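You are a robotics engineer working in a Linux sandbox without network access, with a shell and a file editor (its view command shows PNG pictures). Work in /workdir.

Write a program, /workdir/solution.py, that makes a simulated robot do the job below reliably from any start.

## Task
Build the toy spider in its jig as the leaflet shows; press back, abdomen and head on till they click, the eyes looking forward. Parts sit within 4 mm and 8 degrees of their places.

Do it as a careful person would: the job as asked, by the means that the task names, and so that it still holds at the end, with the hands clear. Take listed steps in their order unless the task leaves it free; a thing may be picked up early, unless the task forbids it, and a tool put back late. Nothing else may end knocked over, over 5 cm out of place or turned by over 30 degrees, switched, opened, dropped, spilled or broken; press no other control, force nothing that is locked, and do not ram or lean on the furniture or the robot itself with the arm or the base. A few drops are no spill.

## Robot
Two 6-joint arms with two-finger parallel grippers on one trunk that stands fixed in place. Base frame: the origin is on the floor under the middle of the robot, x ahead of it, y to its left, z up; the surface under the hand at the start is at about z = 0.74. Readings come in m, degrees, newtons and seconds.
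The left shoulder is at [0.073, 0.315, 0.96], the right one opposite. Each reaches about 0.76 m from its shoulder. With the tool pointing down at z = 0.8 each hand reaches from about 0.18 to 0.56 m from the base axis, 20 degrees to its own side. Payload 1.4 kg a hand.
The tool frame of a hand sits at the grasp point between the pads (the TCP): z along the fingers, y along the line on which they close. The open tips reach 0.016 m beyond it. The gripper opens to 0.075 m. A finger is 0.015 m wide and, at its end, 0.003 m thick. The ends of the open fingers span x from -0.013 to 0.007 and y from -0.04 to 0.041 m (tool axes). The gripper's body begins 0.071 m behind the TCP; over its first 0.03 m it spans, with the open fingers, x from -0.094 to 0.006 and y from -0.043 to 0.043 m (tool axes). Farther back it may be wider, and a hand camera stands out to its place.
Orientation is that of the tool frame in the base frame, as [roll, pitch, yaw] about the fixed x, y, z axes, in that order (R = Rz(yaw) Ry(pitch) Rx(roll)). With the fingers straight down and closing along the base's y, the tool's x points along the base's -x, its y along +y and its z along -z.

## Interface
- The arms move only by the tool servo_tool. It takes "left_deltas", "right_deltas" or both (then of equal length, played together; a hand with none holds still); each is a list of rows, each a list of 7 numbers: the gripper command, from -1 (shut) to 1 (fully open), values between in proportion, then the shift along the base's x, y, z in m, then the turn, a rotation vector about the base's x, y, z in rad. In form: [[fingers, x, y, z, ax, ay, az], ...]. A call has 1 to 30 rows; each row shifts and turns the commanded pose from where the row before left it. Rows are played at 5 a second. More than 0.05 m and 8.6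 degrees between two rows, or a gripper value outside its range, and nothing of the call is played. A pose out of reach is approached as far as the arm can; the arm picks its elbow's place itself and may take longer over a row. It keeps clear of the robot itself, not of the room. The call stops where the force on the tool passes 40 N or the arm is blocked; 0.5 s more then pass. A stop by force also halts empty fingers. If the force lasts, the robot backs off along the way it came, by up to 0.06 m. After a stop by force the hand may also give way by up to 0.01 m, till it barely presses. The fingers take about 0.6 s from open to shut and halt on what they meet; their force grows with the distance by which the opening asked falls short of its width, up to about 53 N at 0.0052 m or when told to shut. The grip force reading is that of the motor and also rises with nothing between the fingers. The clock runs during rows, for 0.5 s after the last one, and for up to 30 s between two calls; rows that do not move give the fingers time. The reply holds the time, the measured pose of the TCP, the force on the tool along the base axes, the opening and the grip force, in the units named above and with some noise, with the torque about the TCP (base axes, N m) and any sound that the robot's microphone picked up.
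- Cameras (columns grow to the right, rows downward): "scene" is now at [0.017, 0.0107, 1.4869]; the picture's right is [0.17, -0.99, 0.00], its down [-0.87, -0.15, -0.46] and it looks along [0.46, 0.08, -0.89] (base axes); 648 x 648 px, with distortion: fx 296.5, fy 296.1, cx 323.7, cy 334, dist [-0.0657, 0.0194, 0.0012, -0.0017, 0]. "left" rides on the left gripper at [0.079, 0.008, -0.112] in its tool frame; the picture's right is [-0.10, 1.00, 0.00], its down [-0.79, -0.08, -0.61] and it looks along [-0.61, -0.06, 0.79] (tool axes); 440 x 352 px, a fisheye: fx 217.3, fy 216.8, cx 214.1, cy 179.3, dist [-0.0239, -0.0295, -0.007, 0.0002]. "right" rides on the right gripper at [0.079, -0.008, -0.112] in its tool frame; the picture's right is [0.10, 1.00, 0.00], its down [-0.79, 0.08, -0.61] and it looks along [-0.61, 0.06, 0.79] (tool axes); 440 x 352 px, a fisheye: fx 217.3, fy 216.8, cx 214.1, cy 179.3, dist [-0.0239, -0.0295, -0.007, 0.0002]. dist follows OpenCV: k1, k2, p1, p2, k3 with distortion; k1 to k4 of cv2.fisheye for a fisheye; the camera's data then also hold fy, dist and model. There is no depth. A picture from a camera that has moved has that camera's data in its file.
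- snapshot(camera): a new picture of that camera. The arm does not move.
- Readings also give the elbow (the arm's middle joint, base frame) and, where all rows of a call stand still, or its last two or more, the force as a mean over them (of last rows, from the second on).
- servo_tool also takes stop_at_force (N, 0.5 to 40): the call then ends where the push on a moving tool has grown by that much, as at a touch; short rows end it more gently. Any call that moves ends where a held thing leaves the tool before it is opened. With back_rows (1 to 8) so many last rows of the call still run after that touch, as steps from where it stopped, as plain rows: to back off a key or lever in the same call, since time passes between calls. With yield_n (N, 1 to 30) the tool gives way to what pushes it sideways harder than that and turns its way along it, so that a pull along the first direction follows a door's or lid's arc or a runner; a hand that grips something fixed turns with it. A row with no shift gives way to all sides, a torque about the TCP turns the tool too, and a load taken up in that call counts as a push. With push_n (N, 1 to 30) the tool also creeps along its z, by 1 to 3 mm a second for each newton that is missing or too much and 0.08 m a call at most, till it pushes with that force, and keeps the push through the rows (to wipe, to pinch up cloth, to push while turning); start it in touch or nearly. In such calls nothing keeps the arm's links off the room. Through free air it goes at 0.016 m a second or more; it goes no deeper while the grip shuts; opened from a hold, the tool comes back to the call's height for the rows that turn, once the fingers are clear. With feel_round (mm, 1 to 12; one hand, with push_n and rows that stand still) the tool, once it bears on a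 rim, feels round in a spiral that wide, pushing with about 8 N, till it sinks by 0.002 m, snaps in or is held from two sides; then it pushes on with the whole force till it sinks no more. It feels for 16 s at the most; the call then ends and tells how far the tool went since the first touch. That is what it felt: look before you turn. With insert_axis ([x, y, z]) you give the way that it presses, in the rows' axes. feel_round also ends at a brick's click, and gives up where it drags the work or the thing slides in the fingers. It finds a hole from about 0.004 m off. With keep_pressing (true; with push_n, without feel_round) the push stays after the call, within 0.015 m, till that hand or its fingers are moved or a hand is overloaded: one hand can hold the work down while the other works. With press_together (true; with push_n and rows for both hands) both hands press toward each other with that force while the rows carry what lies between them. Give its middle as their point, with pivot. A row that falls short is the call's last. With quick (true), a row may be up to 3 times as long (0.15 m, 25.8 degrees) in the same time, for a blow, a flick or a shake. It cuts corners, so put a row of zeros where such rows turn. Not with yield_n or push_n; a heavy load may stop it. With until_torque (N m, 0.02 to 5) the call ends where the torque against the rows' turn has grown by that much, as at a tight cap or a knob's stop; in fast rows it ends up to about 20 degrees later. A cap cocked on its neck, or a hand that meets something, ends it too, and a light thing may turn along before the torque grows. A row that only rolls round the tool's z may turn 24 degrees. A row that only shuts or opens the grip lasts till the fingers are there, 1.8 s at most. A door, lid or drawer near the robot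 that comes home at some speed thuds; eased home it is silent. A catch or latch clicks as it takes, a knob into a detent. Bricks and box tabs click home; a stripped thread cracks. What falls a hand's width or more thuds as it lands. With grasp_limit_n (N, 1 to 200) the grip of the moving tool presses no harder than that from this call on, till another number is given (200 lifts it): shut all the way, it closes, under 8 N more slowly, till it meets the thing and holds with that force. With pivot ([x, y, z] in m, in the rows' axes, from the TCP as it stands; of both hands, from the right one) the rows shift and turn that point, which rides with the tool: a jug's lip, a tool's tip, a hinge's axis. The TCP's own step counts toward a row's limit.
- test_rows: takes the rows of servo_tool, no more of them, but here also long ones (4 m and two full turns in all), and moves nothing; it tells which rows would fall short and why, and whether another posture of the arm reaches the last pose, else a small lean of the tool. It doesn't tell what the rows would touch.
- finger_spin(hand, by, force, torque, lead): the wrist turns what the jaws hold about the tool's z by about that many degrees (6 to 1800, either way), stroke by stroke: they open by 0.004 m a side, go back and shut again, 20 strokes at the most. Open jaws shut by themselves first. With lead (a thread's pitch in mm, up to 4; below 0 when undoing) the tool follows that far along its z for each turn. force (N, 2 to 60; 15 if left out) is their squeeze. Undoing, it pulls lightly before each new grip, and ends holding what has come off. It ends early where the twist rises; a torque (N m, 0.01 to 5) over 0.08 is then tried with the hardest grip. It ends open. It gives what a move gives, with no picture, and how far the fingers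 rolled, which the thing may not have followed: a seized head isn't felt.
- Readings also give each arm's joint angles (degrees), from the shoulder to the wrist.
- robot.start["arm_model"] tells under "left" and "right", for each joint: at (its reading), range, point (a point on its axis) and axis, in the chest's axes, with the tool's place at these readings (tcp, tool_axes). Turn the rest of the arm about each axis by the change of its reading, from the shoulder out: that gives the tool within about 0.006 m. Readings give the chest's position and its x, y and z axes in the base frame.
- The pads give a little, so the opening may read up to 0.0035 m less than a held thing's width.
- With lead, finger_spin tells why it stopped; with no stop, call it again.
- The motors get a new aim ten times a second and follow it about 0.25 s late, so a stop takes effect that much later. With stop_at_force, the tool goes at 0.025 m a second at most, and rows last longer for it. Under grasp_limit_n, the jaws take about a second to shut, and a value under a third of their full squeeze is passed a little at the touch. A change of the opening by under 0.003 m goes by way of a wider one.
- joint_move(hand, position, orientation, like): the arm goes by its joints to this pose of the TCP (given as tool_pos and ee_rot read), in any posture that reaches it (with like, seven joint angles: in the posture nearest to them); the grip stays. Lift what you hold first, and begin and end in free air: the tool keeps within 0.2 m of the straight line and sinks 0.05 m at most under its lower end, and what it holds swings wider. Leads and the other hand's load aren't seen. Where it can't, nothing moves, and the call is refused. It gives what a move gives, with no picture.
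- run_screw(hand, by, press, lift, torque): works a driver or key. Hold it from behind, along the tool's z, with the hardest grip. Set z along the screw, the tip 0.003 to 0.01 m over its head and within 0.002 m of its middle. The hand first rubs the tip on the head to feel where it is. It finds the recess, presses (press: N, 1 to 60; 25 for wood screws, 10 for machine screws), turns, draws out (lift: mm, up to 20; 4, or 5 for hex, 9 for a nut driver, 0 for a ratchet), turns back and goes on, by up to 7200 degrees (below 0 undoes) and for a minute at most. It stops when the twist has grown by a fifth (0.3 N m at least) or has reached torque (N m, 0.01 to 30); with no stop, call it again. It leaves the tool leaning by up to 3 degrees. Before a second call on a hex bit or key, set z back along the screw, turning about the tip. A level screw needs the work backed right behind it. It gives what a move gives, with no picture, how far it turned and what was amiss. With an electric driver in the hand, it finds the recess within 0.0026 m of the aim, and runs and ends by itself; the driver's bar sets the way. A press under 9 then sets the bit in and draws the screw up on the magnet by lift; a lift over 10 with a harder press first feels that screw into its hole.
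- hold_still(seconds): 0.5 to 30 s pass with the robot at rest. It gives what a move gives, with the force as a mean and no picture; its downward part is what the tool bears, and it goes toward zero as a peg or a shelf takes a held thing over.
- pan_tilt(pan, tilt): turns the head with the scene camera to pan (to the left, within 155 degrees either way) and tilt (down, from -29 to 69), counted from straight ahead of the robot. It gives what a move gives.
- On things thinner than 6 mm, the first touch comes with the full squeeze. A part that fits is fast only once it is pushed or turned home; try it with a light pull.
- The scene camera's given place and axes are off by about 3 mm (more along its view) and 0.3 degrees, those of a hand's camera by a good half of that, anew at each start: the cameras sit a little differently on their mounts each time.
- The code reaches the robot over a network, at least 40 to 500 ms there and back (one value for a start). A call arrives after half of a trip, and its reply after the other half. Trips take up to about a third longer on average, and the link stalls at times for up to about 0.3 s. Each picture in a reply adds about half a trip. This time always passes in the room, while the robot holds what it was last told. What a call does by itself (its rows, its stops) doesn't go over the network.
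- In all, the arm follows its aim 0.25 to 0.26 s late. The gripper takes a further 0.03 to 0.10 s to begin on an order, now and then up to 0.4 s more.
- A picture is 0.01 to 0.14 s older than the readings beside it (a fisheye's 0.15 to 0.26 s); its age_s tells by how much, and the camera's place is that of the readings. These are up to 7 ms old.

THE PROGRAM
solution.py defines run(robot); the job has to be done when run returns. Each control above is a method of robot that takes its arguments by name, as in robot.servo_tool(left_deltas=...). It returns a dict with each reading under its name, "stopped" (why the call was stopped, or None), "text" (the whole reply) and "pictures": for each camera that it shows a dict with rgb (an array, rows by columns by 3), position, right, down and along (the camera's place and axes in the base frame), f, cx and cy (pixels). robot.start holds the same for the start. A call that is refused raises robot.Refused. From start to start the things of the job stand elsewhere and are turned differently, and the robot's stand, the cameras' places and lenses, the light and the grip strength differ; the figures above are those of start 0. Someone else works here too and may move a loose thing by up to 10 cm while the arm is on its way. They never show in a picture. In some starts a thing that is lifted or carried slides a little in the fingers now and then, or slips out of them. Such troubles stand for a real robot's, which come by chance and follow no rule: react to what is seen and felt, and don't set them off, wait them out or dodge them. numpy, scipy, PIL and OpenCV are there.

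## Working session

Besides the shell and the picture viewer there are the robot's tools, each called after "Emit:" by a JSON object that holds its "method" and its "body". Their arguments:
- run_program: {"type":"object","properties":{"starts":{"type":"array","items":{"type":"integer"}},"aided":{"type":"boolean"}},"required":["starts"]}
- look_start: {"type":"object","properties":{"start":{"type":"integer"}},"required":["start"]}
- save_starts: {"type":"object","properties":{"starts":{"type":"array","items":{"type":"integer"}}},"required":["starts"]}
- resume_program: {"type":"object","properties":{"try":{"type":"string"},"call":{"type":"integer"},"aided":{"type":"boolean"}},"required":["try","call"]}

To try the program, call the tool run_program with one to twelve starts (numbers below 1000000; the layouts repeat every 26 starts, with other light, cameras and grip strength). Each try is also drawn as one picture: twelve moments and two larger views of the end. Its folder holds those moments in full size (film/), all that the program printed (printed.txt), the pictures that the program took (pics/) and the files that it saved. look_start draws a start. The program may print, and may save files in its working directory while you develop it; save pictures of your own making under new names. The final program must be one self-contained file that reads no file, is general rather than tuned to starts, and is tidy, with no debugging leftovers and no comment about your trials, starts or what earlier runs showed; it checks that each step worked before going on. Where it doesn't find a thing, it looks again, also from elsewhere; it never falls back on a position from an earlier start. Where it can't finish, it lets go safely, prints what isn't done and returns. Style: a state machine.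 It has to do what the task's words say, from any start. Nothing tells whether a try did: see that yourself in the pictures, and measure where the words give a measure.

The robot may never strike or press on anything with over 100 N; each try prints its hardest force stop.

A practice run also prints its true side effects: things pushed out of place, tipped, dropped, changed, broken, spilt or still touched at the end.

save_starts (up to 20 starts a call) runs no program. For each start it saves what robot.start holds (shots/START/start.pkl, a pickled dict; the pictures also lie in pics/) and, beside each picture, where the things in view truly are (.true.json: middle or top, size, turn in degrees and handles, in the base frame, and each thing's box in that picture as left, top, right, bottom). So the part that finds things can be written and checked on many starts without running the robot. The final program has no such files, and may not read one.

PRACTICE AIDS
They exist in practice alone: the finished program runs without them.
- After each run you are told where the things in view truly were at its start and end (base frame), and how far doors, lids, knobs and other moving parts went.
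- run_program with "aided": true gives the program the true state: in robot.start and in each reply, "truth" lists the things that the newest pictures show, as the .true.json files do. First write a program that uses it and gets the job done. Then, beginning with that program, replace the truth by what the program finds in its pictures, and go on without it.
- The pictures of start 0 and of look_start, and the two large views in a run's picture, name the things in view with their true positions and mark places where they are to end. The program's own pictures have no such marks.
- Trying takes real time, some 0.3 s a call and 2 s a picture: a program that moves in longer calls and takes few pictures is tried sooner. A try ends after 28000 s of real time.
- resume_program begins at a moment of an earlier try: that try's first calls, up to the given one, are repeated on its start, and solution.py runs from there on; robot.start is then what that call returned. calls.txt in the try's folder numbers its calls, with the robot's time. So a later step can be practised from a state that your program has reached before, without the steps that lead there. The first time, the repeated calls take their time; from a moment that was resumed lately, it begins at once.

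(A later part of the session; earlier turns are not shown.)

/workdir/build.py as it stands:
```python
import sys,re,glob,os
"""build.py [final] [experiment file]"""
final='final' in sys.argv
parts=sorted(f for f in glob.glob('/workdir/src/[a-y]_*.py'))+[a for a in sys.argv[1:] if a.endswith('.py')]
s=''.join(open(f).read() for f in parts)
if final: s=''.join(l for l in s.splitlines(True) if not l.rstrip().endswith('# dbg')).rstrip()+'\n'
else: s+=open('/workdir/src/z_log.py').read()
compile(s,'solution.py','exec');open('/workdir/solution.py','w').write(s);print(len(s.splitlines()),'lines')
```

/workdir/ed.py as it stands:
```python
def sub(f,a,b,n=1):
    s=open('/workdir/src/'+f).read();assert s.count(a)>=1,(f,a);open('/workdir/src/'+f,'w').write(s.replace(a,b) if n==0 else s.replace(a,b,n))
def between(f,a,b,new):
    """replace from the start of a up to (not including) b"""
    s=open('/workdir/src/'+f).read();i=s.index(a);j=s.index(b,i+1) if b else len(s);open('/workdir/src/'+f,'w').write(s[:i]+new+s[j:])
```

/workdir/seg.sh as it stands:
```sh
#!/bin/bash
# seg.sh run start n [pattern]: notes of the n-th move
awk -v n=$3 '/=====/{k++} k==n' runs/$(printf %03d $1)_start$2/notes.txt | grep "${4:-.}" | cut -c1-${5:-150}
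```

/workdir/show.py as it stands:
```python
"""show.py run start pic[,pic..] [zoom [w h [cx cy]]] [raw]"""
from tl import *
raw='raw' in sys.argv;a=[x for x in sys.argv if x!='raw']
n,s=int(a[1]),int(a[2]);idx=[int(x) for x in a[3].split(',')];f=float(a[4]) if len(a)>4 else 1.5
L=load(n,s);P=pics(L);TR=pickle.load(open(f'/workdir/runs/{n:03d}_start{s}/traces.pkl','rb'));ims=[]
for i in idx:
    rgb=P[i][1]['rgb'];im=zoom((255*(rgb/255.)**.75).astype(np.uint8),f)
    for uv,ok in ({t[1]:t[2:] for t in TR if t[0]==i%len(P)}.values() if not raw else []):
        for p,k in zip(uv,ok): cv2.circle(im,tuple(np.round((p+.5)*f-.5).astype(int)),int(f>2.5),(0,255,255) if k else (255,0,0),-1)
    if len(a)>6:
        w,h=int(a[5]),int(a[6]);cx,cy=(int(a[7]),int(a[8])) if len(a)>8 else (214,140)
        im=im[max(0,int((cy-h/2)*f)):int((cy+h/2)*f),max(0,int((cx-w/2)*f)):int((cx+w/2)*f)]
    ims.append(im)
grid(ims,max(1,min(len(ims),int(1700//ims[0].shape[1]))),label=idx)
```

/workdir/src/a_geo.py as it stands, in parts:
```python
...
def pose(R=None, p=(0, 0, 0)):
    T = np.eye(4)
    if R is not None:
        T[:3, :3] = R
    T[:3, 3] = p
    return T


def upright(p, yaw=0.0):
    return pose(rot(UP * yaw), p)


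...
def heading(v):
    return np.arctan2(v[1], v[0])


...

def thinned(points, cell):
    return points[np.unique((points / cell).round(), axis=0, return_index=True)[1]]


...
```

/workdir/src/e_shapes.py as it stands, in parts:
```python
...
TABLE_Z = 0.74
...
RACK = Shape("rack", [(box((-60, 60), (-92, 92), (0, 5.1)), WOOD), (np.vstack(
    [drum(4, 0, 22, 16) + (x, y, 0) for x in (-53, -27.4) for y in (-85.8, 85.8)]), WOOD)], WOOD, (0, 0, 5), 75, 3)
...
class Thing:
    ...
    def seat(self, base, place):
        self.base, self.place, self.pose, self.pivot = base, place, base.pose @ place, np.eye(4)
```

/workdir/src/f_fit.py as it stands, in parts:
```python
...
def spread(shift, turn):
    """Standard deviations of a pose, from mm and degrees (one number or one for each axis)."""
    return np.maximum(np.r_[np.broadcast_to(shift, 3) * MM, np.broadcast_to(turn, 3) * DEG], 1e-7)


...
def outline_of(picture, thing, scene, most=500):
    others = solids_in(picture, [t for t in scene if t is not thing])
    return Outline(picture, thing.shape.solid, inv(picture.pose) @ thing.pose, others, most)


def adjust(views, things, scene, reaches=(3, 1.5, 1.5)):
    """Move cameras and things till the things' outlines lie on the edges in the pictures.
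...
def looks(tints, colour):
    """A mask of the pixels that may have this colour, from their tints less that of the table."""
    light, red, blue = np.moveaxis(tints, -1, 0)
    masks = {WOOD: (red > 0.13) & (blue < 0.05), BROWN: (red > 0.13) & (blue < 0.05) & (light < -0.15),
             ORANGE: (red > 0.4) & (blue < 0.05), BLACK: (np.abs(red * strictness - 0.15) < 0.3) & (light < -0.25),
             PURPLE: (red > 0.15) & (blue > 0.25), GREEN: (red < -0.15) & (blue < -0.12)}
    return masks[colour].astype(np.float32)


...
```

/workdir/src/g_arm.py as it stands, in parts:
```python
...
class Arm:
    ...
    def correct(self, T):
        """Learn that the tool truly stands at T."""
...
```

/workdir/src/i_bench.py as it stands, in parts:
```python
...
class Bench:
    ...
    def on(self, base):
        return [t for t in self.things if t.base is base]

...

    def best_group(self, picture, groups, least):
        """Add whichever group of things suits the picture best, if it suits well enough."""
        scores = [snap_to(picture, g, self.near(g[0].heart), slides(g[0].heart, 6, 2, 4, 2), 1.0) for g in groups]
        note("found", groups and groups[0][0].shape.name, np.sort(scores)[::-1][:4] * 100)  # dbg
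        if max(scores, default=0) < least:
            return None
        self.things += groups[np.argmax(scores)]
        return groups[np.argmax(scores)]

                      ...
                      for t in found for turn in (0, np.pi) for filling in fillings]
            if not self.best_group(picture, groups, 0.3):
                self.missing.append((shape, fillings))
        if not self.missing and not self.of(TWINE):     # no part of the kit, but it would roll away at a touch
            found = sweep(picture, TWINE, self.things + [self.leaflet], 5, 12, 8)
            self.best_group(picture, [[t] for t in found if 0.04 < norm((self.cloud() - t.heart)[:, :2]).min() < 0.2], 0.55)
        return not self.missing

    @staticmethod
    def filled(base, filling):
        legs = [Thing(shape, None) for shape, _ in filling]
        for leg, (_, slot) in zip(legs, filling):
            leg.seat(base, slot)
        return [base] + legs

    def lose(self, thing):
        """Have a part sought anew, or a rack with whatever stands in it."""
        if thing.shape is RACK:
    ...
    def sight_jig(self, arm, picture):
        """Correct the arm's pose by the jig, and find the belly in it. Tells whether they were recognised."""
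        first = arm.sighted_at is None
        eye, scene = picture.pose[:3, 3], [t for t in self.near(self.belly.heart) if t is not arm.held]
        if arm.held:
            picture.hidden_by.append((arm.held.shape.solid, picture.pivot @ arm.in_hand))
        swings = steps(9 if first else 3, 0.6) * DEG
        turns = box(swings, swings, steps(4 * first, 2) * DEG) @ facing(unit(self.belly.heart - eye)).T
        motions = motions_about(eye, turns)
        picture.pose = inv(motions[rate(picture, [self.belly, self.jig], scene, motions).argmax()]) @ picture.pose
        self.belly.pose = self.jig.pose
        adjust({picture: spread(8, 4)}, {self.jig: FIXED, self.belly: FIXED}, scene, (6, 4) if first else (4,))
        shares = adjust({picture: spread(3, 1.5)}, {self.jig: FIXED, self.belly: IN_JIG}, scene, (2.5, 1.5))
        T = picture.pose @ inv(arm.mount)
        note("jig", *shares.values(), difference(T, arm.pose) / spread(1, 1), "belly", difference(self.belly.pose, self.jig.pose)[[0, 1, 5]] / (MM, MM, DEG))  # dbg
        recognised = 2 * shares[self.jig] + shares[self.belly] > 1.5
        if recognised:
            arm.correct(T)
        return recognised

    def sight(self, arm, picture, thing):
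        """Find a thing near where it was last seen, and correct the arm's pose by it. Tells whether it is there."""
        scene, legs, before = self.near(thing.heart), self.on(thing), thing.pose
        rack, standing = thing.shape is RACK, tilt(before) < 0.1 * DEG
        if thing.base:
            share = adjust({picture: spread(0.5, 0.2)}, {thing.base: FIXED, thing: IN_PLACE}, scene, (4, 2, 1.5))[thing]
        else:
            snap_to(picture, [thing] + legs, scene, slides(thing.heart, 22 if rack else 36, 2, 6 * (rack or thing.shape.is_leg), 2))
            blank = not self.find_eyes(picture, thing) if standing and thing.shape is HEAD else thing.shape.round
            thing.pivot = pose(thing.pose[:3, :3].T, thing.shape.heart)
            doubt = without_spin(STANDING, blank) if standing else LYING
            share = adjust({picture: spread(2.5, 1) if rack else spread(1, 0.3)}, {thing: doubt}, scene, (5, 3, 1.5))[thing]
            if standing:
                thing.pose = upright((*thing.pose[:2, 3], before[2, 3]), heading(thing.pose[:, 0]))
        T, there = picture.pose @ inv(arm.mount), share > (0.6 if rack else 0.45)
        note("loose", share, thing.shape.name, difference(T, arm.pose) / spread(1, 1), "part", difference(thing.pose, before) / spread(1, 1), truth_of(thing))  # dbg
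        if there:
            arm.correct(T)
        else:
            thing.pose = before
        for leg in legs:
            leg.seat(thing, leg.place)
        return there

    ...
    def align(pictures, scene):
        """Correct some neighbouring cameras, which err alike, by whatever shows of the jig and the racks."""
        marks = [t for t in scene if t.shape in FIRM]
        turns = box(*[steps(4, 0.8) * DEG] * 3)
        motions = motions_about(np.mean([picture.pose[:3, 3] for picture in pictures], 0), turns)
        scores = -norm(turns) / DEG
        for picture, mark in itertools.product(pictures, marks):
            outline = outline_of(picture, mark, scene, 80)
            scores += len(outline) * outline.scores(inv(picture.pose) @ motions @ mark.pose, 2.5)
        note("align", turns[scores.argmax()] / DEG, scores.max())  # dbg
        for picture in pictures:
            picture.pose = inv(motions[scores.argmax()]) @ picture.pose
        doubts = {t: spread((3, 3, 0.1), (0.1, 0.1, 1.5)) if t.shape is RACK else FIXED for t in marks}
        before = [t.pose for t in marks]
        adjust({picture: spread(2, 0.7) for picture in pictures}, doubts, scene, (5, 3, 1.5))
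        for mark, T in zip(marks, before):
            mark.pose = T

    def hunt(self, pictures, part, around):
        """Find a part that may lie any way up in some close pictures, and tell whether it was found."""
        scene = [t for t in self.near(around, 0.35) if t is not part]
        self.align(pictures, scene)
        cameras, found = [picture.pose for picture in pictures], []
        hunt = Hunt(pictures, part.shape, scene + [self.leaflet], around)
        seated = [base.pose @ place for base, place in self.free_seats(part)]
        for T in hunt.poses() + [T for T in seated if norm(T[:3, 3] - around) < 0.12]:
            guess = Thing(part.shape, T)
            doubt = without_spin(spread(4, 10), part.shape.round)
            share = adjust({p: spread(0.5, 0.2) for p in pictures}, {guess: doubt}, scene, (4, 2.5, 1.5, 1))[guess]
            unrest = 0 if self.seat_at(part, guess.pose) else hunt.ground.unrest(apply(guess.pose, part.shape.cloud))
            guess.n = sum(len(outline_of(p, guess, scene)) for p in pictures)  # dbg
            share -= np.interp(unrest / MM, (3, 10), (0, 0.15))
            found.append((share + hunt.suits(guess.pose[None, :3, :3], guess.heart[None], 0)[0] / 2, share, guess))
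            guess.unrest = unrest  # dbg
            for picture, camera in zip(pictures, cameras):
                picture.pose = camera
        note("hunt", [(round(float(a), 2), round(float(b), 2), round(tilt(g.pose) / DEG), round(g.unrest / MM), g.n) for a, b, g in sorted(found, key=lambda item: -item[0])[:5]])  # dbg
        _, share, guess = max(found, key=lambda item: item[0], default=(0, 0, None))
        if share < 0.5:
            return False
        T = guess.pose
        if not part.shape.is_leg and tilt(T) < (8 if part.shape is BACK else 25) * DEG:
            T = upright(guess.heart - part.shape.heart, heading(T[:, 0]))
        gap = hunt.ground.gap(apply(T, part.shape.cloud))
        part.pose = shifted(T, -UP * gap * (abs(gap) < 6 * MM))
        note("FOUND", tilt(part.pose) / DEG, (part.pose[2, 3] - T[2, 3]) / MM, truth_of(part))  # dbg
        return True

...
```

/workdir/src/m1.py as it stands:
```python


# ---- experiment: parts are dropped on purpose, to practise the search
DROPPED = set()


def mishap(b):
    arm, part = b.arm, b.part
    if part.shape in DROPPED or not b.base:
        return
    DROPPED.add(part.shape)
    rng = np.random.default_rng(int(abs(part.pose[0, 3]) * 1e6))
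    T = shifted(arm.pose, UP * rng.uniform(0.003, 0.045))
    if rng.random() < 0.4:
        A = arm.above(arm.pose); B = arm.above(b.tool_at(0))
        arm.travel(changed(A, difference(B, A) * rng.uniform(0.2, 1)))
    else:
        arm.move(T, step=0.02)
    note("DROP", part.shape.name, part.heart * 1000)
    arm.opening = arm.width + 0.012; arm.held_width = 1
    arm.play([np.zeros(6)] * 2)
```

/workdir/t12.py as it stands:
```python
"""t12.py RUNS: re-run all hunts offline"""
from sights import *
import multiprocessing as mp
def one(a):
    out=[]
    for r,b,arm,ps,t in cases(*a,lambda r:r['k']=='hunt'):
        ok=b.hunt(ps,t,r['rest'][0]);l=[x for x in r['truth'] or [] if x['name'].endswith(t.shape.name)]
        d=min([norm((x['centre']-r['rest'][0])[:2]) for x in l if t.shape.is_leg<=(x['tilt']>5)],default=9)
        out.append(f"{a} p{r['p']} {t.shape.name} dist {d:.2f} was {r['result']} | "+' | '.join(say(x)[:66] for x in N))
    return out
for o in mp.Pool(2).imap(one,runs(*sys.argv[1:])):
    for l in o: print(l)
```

```bash
cd /workdir && sed -i 's/red \* strictness - 0.15/red - 0.15/' src/f_fit.py; python3 build.py; cat > hv.sh <<'E'
cat /tmp/o | sed 's/| align[^|]*//; s/was [A-Za-z]* //; s/), (\([^)]*\)), ([^|]*/), (\1) /; s/FOUND.*TRUE/F/; s/z0[^ ]* //; s/ | hunt//' | grep -v "[0-9] \[\]" | cut -c1-150
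E
time python3 t12.py 15 16 20 > /tmp/o; sh hv.sh
```

```text
1942 lines
(15, 19) p73 abdomen dist 0.00 [(0.96, 0.76, 1, 4, 365), (0.95, 0.67, 159, 5, 250) | F d[-4.7 -6.1 -0. ] dyaw 123 tilt 0
(15, 19) p75 abdomen dist 0.45 [(0.7, 0.43, 115, 3, 379), (0.7, 0.43, 106, 2, 422) 
(15, 19) p77 abdomen dist 0.45 [(0.13, 0.09, 94, 18, 700), (0.13, 0.08, 98, 18, 552) 
(15, 19) p79 abdomen dist 0.19 [(-0.18, 0.01, 6, 0, 605)]
(15, 19) p83 abdomen dist 0.23 [(-0.19, 0.01, 4, 0, 768)]
(15, 24) p91 long leg dist 0.03 [(1.09, 0.99, 85, 1, 721), (1.09, 0.99, 85, 1, 720) | F d[-0.9 -4.7 -0.5] dyaw -0 tilt 86
(16, 1) p67 back dist 0.05 [(1.4, 0.98, 2, 1, 318), (1.4, 0.98, 2, 1, 318) | F d[2.  1.7 0.3] dyaw 29 tilt 0
(16, 1) p69 back dist 0.57 [(0.45, 0.3, 20, 4, 238), (0.44, 0.3, 165, 7, 267) 
(16, 1) p73 back dist 0.48 [(0.4, 0.02, 75, 37, 310), (0.4, 0.02, 89, 38, 325) 
(16, 1) p75 back dist 0.12 [(1.28, 0.97, 2, 0, 297), (1.28, 0.97, 1, 1, 280) | F d[3.2 1.9 0.3] dyaw 36 tilt 0
(16, 1) p77 back dist 0.05 [(1.4, 0.98, 2, 1, 313), (1.4, 0.98, 2, 1, 313) | F d[1.8 1.7 0.3] dyaw 47 tilt 0
(16, 1) p79 back dist 0.16 [(1.38, 0.99, 2, 2, 340), (1.37, 0.99, 3, 1, 336) | F d[0.5 2.2 0.3] dyaw 45 tilt 0
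(16, 1) p81 back dist 0.28 [(0.4, 0.2, 102, 39, 310), (0.38, 0.18, 103, 41, 309) 
(16, 1) p83 back dist 0.33 [(0.49, 0.25, 85, 1, 332), (0.48, 0.26, 87, 1, 343) 
(16, 1) p93 back dist 0.46 [(0.34, 0.05, 89, 44, 315), (0.34, 0.06, 89, 45, 316) 
(16, 1) p97 back dist 0.57 [(0.55, 0.4, 170, 4, 271), (0.54, 0.4, 173, 3, 268) 
(20, 0) p11 short leg dist 9.00 [(1.23, 0.99, 1, 0, 652), (1.23, 0.99, 1, 0, 652) | F d[ 2.2 -3.6  0.1] dyaw -0 tilt 1
(20, 0) p13 short leg dist 9.00 [(0.82, 0.58, 87, 13, 364), (0.71, 0.54, 74, 8, 697) | F d[-2.  12.9  0.2] dyaw 177 tilt 1
(20, 0) p15 short leg dist 9.00 [(1.25, 0.97, 1, 0, 630), (1.25, 0.97, 1, 0, 630) | F d[ 2.6 -3.5  0.2] dyaw -0 tilt 1
(20, 0) p51 long leg dist 9.00 [(0.94, 0.99, 1, 0, 622), (0.51, 0.4, 36, 33, 585) | F d[-4.2 -2.2 -0.2] dyaw 0 tilt 0
(20, 0) p53 long leg dist 9.00 [(0.81, 0.98, 1, 0, 423), (0.46, 0.57, 134, 9, 442) | F d[-0.5 -4.2  1. ] dyaw -0 tilt 0
(20, 0) p55 long leg dist 9.00 [(0.91, 0.97, 0, 0, 664), (0.46, 0.39, 30, 31, 564) | F d[-4.  -1.7  0.4] dyaw 1 tilt 0
(20, 0) p57 long leg dist 9.00 [(0.6, 0.31, 118, 18, 667), (0.54, 0.29, 113, 8, 578) 
(20, 0) p59 long leg dist 9.00 [(0.38, 0.18, 38, 13, 593), (0.34, 0.21, 130, 23, 670) 
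(20, 0) p61 long leg dist 9.00 [(0.32, 0.36, 122, 2, 522), (0.3, 0.32, 119, 22, 268) 
(20, 0) p63 long leg dist 9.00 [(0.05, 0.33, 76, 46, 560), (0.04, 0.01, 97, 48, 478) 
(20, 0) p65 long leg dist 9.00 [(0.68, 0.54, 28, 18, 536), (0.66, 0.52, 30, 18, 479) | F d[-13.  -15.1   1.5] dyaw 130 tilt 0
(20, 0) p90 long leg dist 0.04 [(0.93, 0.98, 85, 3, 736), (0.91, 0.96, 85, 4, 735) | F d[ 1.5 -5.3 -1.3] dyaw -1 tilt 86
(20, 0) p92 long leg dist 0.33 [(-0.41, 0.05, 6, 0, 616), (-0.48, 0.0, 2, 0, 416) 
(20, 0) p94 long leg dist 0.22 [(1.11, 0.95, 86, 2, 729), (1.11, 0.95, 86, 2, 729) | F d[ 4.6 -2.7 -0. ] dyaw -0 tilt 86
(20, 0) p96 long leg dist 0.03 [(1.0, 0.98, 86, 3, 710), (1.0, 0.98, 86, 3, 710) | F d[ 0.5 -5.1 -0.5] dyaw 0 tilt 86
(20, 0) p98 long leg dist 0.17 [(1.13, 0.98, 86, 3, 779), (0.55, 0.29, 140, 18, 768) | F d[-0.1 -4.7 -0.3] dyaw -1 tilt 86
(20, 0) p100 long leg dist 0.28 [(-0.44, 0.03, 1, 0, 361), (-0.46, 0.02, 9, 0, 563)]
(20, 0) p102 long leg dist 0.36 [(-0.43, 0.05, 3, 0, 645), (-0.46, 0.01, 2, 0, 635)]
(20, 0) p104 long leg dist 0.35 [(0.29, 0.19, 56, 32, 533), (0.21, 0.09, 57, 41, 530) 
(20, 0) p108 long leg dist 0.49 [(-0.43, 0.06, 13, 14, 422)]
(20, 0) p110 long leg dist 0.59 [(0.67, 0.54, 99, 18, 562), (0.63, 0.5, 115, 11, 625) | F d[ 221.  -240.6   13.6] dyaw -160 til
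(20, 0) p112 long leg dist 0.61 [(0.53, 0.39, 131, 17, 725), (0.53, 0.39, 131, 17, 725) 
(20, 11) p11 short leg dist 0.05 [(0.99, 0.66, 83, 1, 641), (0.99, 0.65, 83, 1, 635) | F d[-3.3  0.5  0.9] dyaw 1 tilt 82
(20, 11) p13 short leg dist 0.02 [(0.83, 0.56, 83, 0, 614), (0.82, 0.56, 83, 0, 614) | F d[-3.9  0.4  0.8] dyaw 1 tilt 82
(20, 11) p24 short leg dist 0.02 [(0.87, 0.62, 81, 2, 642), (0.87, 0.61, 83, 1, 657) | F d[-3.4  0.2  0.4] dyaw 0 tilt 82
(20, 11) p28 short leg dist 0.02 [(0.84, 0.59, 84, 1, 660), (0.84, 0.59, 84, 1, 662) | F d[-3.8  0.3  1.2] dyaw 1 tilt 82
(20, 11) p31 short leg dist 0.02 [(0.85, 0.59, 84, 1, 656), (0.85, 0.59, 84, 1, 656) | F d[-4.   0.3  1.2] dyaw 1 tilt 82
(20, 11) p34 short leg dist 0.02 [(0.89, 0.63, 82, 1, 643), (0.89, 0.63, 83, 1, 643) | F d[-3.8  0.3  0.8] dyaw 0 tilt 82
(20, 11) p39 short leg dist 0.03 [(0.81, 0.56, 83, 1, 657), (0.81, 0.55, 83, 1, 657) | F d[-4.   0.2  1.3] dyaw 1 tilt 82
(20, 11) p41 short leg dist 0.11 [(1.03, 0.7, 82, 1, 618), (1.03, 0.7, 82, 1, 618) | F d[-5.2  0.6  1.2] dyaw 1 tilt 82
(20, 11) p43 short leg dist 0.03 [(0.85, 0.6, 83, 2, 643), (0.85, 0.6, 84, 1, 643) | F d[-3.8  0.1  0.8] dyaw 0 tilt 82
(20, 11) p51 short leg dist 0.04 [(1.1, 0.93, 86, 2, 690), (1.1, 0.93, 86, 1, 690) | F d[-1.8 -0.6 -0. ] dyaw 1 tilt 86
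(20, 11) p53 short leg dist 0.22 [(0.12, 0.27, 127, 7, 610), (0.12, 0.23, 105, 17, 408) 
(20, 11) p55 short leg dist 0.07 [(0.99, 0.93, 86, 2, 699), (0.99, 0.93, 86, 2, 699) | F d[-1.5 -2.8 -0.3] dyaw 1 tilt 86
(20, 11) p57 short leg dist 0.02 [(1.1, 0.95, 86, 0, 693), (1.1, 0.95, 86, 0, 692) | F d[-2.2 -2.   0.6] dyaw 1 tilt 86
(20, 11) p83 long leg dist 9.00 [(0.81, 0.82, 1, 11, 657), (0.44, 0.36, 31, 30, 559) | F d[-0.   0.9 -0. ] dyaw 0 tilt 0
(20, 11) p85 long leg dist 9.00 [(0.45, 0.23, 128, 7, 538), (0.35, 0.18, 124, 24, 659) 
(20, 11) p87 long leg dist 9.00 [(0.94, 0.99, 1, 0, 644), (0.42, 0.3, 106, 6, 516) | F d[ 6.5  5.8 -0.3] dyaw 0 tilt 0
(20, 11) p89 long leg dist 9.00 [(0.61, 0.45, 27, 13, 528), (0.55, 0.4, 28, 14, 514) 
(20, 11) p91 long leg dist 9.00 [(0.9, 0.98, 1, 0, 649), (0.24, 0.3, 75, 21, 328) | F d[ 2.5  1.9 -0.7] dyaw 1 tilt 0
(20, 11) p134 back dist 0.00 [(1.37, 0.96, 1, 0, 308), (1.37, 0.96, 1, 1, 308) | F d[-1.6 -0.7  0.3] dyaw -20 tilt 0
(20, 13) p11 short leg dist 0.02 [(1.05, 0.73, 85, 1, 720), (1.05, 0.73, 85, 1, 720) | F d[-3.8 -1.8 -0. ] dyaw 1 tilt 84
(20, 13) p29 short leg dist 0.03 [(1.14, 0.82, 86, 1, 648), (1.14, 0.82, 86, 1, 648) | F d[-3.6 -2.3  0.6] dyaw -0 tilt 86
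(20, 2) p11 short leg dist 0.03 [(0.82, 0.54, 85, 2, 680), (0.82, 0.54, 85, 2, 687) | F d[ 2.8 -0.3 -0.2] dyaw 1 tilt 86
(20, 2) p27 short leg dist 0.04 [(1.11, 0.98, 85, 1, 665), (1.11, 0.98, 84, 2, 668) | F d[ 4.6  0.4 -0.4] dyaw 0 tilt 86
(20, 2) p29 short leg dist 0.45 [(-0.38, 0.07, 4, 0, 569), (-0.39, 0.09, 1, 0, 606)]
(20, 2) p31 short leg dist 0.21 [(0.94, 0.92, 85, 2, 699), (0.94, 0.92, 85, 2, 699) | F d[ 5.3  1.3 -0.2] dyaw -0 tilt 86
(20, 2) p33 short leg dist 0.18 [(0.6, 0.75, 85, 3, 718), (0.58, 0.73, 85, 4, 718) | F d[ 5.2 -1.  -0.8] dyaw 0 tilt 86
(20, 2) p37 short leg dist 0.30 [(0.46, 0.09, 162, 4, 493), (0.41, 0.06, 124, 6, 561) 
(20, 2) p39 short leg dist 0.28 [(-0.49, 0.01, 3, 0, 584), (-0.5, 0.0, 0, 0, 368) 
(20, 2) p41 short leg dist 0.36 [(-0.42, 0.01, 4, 0, 550), (-0.42, 0.03, 4, 0, 576)]
(20, 2) p45 short leg dist 0.55 [(0.64, 0.38, 98, 33, 447), (0.64, 0.38, 98, 33, 447) 
(20, 2) p47 short leg dist 0.58 [(0.65, 0.23, 77, 24, 581), (0.65, 0.22, 78, 20, 572) 
(20, 5) p11 short leg dist 0.04 [(0.93, 0.7, 81, 1, 685), (0.92, 0.7, 81, 2, 681) | F d[-2.6 -0.2 -1. ] dyaw 1 tilt 82
(20, 5) p27 short leg dist 0.04 [(1.13, 0.97, 87, 2, 696), (1.13, 0.97, 87, 2, 696) | F d[-0.3 -1.5  0.4] dyaw 1 tilt 86
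(20, 5) p29 short leg dist 0.21 [(-0.48, 0.01, 1, 0, 503)]
(20, 5) p31 short leg dist 0.16 [(0.98, 0.86, 86, 3, 689), (0.97, 0.85, 86, 3, 688) | F d[ 0.7 -2.5  0.1] dyaw 1 tilt 86
(20, 5) p33 short leg dist 0.02 [(1.1, 0.95, 86, 2, 700), (1.1, 0.95, 86, 2, 700) | F d[-0.3 -1.9  0.5] dyaw 1 tilt 86
(20, 5) p35 short leg dist 0.22 [(0.85, 0.94, 82, 3, 428), (0.77, 0.87, 82, 6, 419) | F d[ 0.6  1.5 -1.4] dyaw 2 tilt 86
(20, 5) p37 short leg dist 0.23 [(0.24, 0.44, 107, 18, 299), (0.11, 0.29, 102, 23, 310) 
(20, 5) p41 short leg dist 0.28 [(-0.26, 0.18, 0, 0, 509), (-0.28, 0.05, 2, 0, 367)]
(20, 5) p51 short leg dist 0.47 [(-0.15, 0.07, 66, 24, 252), (-0.15, -0.02, 114, 28, 167) 
(20, 9) p11 short leg dist 0.05 [(1.05, 0.79, 81, 1, 648), (1.05, 0.79, 81, 1, 648) | F d[-0.9  0.3  0.5] dyaw 1 tilt 82
(20, 9) p27 short leg dist 0.03 [(1.14, 0.97, 84, 3, 664), (1.14, 0.97, 84, 3, 664) | F d[ 0.8 -0.3 -1.2] dyaw 0 tilt 86
(20, 9) p40 short leg dist 0.03 [(1.13, 0.98, 85, 1, 644), (1.12, 0.98, 85, 1, 644) | F d[ 1.3 -0.3 -1.2] dyaw 1 tilt 86
(20, 9) p51 short leg dist 0.03 [(1.11, 0.97, 85, 1, 634), (1.11, 0.97, 84, 2, 634) | F d[ 1.8  0.3 -1.1] dyaw 1 tilt 86
(20, 9) p54 short leg dist 0.02 [(1.14, 0.97, 85, 2, 679), (1.14, 0.96, 85, 1, 677) | F d[ 1.9  0.2 -0.9] dyaw 1 tilt 86
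real	4m6.474s
user	7m32.213s
sys	0m26.698s
```

```bash
cd /workdir && python3 - <<'E'
from ed import *
sub('i_bench.py','(3, 10), (0, 0.15))','(3, 12), (0, 0.25))')
sub('i_bench.py','around) < 0.12]','around) < 0.22]')
sub('i_bench.py','''            guess.n = sum(len(outline_of(p, guess, scene)) for p in pictures)  # dbg
''','')
sub('i_bench.py',', g.n)',')')
sub('i_bench.py','''    @staticmethod
    def align(pictures, scene):''','''    def align(self, pictures, scene):''')
between('i_bench.py','''        before = [t.pose for t in marks]''','    def hunt(','''        before = {rack: rack.pose for rack in marks if rack.shape is RACK}
        shares = adjust({picture: spread(2, 0.7) for picture in pictures}, doubts, scene, (5, 3, 1.5))
        for rack, T in before.items():
            self.put(rack, levelled(rack.pose, TABLE_Z) if shares[rack] > 0.6 else T)

''')
sub('i_bench.py','''    def best_group(''','''    def put(self, thing, T):
        """Give a thing a pose, and take along what sits on it."""
        thing.pose = T
        for part in self.on(thing):
            part.seat(thing, part.place)

    def best_group(''')
sub('i_bench.py','''                thing.pose = upright((*thing.pose[:2, 3], before[2, 3]), heading(thing.pose[:, 0]))''','''                thing.pose = levelled(thing.pose, before[2, 3])''')
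sub('i_bench.py','''            arm.correct(T)
        else:
            thing.pose = before
        for leg in legs:
            leg.seat(thing, leg.place)
''','''            arm.correct(T)
        self.put(thing, thing.pose if there else before)
''')
sub('a_geo.py','''def thinned(''','''def levelled(T, z):
    return upright((*T[:2, 3], z), heading(T[:, 0]))


def thinned(''')
E
python3 build.py src/m1.py; (./seg.sh 20 13 2 . 170 | tail -22; ./seg.sh 20 13 3 . 170) | grep -v "settle\|miss \| down \|STATE" | head -70; python3 show.py 20 13 22,24,26,27 1.8 300 260
```

```text
1968 lines
c63 p17 held 0.88 [-0.8  0.1  0.1  0.   0.6 -0.3] 13.30
c63 p17 jig 0.91 0.94 [ 0.1  0.7  0.6  0.1 -0.1  0.1] belly [ 0.2 -0.4  0.2]
c63 p17 load [ 0.2  1.2 10.6  0.8  0.8 -0.3] TRUE d[-4.4 -1.6 -0.3] z0.785 dyaw -1 tilt 2
c66 p18 held 0.89 [-0.7  0.3  0.1  0.3  0.3 -0.4] 13.30
c66 p18 jig 0.92 0.95 [-0.1 -0.9 -0.7  0.1  0.3 -0.1] belly [-0.2 -0.3  0.3]
c66 p18 load [-1.1  0.  15.5 -0.1  0.5 -0.2] TRUE d[-4.4 -2.2 -0.4] z0.79 dyaw -0 tilt 1
c67 p18 MISS 0.67
c68 p18 PECK 1 6.64 2.19
c69 p18 home 0.85 3.13
c70 p19 held 0.80 [-0.8  0.1 -0.   0.   0.6 -0.8] 13.30
c70 p19 jig 0.92 0.95 [ 0.3  0.7  0.  -0.1 -0.1 -0. ] belly [-0.1 -0.4  0.4]
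c70 p19 load [ 0.1 -0.6  1.  -0.3  0.1  0.4] TRUE d[-4.  -2.1 -0. ] z0.776 dyaw -1 tilt 1
c73 p20 jig 0.91 0.94 [-0.4  1.3 -1.2  0.1  0.2  0.2] belly [-0.2 -0.5  0.4]
c73 p20 FITTED short leg 0.81 [ 0.5  0.4  0.2  1.2 -0.7  0.2] TRUE d[-3.8 -2.2 -1.1] z0.775 dyaw -1 tilt 0
c73 p20 ===== short leg left True 80 12.00 25.00
c77 p21 loose 0.63 short leg [-0.   0.  -0.3 -0.  -0.   0. ] part [-2.3  5.9  0.2  6.1  3.4 -2.4] TRUE d[-16.1   4.5  17.5] z0.75 dyaw -124 tilt 84
c79 p22 loose 0.57 short leg [-0.  -0.  -0.3  0.  -0.   0. ] part [ 1.1 -3.  -1.5 -6.   2.2 -0.4] TRUE d[-18.2   4.5  16.8] z0.75 dyaw -122 tilt 84
c82 p22 MISS 2.50
c83 p22 at grasp [ 1.5 -0.6 -7.  -0.   0.  -0. ] 10.30
c84 p22 closed 13.30 13.38
c86 p23 held 0.46 [-0.9 -0.5  8.1 -3.2 -0.8 -2.3] 13.30
c86 p23 lifted TRUE d[-17.    5.3  15. ] z0.764 dyaw -124 tilt 88
c89 p24 held 0.64 [ 0.1  0.1  8.1  2.8 -1.5 -1. ] 13.30
c89 p24 jig 0.83 0.84 [ 0.2  0.8  1.  -0.   0.3  0.1] belly [-0.4  0.1  0.1]
c89 p24 load [ 2.3  3.5 76.5  5.6  0.2 -3.1] TRUE d[ 8.5 11.4 10.7] z0.862 dyaw -117 tilt 64
c91 p25 held 0.55 [ 0.1  0.4  7.9  3.1 -2.5 -1.6] 13.30
c91 p25 jig 0.89 0.79 [-0.3 -1.2  1.5 -0.   0.  -0.4] belly [-0.5  0.4  0. ]
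c91 p25 load [-0.7  0.6 15.9  0.7  1.  -0. ] TRUE d[ 5.9 11.8 11.6] z0.802 dyaw -118 tilt 67
c94 p25 MISS 0.96
c95 p25 PECK 0 5.56 1.28
c96 p25 home -0.06 1.32
c97 p26 held 0.57 [ 0.   0.   7.9  2.2 -1.4 -1.1] 13.30
c97 p26 jig 0.93 0.79 [-0.2  0.2 -0.2  0.  -0.2  0. ] belly [-0.5  0.4 -0.2]
c97 p26 load [ 0.9 -0.8 -0.9 -1.3 -0.9  0.4] TRUE d[ 6.4 11.4 12.2] z0.787 dyaw -118 tilt 68
c100 p27 jig 0.93 0.87 [ 0.2  1.9 -0.9 -0.2  0.1  0.2] belly [-0.4  0.3 -0. ]
c100 p27 FITTED short leg 0.01 [-0.1  0.  -0.5 -0.3  0.1  0.6] TRUE d[ 18.9  21.2 -23.5] z0.751 dyaw -117 tilt 86
c100 p27 TROUBLE the short leg is not seen in its place
c110 p29 align [0.8 0.  0. ] 269.78
c110 p29 hunt [(1.1, 0.58, 47), (1.09, 0.56, 51), (1.07, 0.52, 36), (1.06, 0.54, 53), (1.05, 0.51, 43)]
c110 p29 FOUND 46.81 0.00 TRUE d[-5.7  6.3 10.9] z0.751 dyaw 31 tilt 86
c113 p30 cpu 23.17
```

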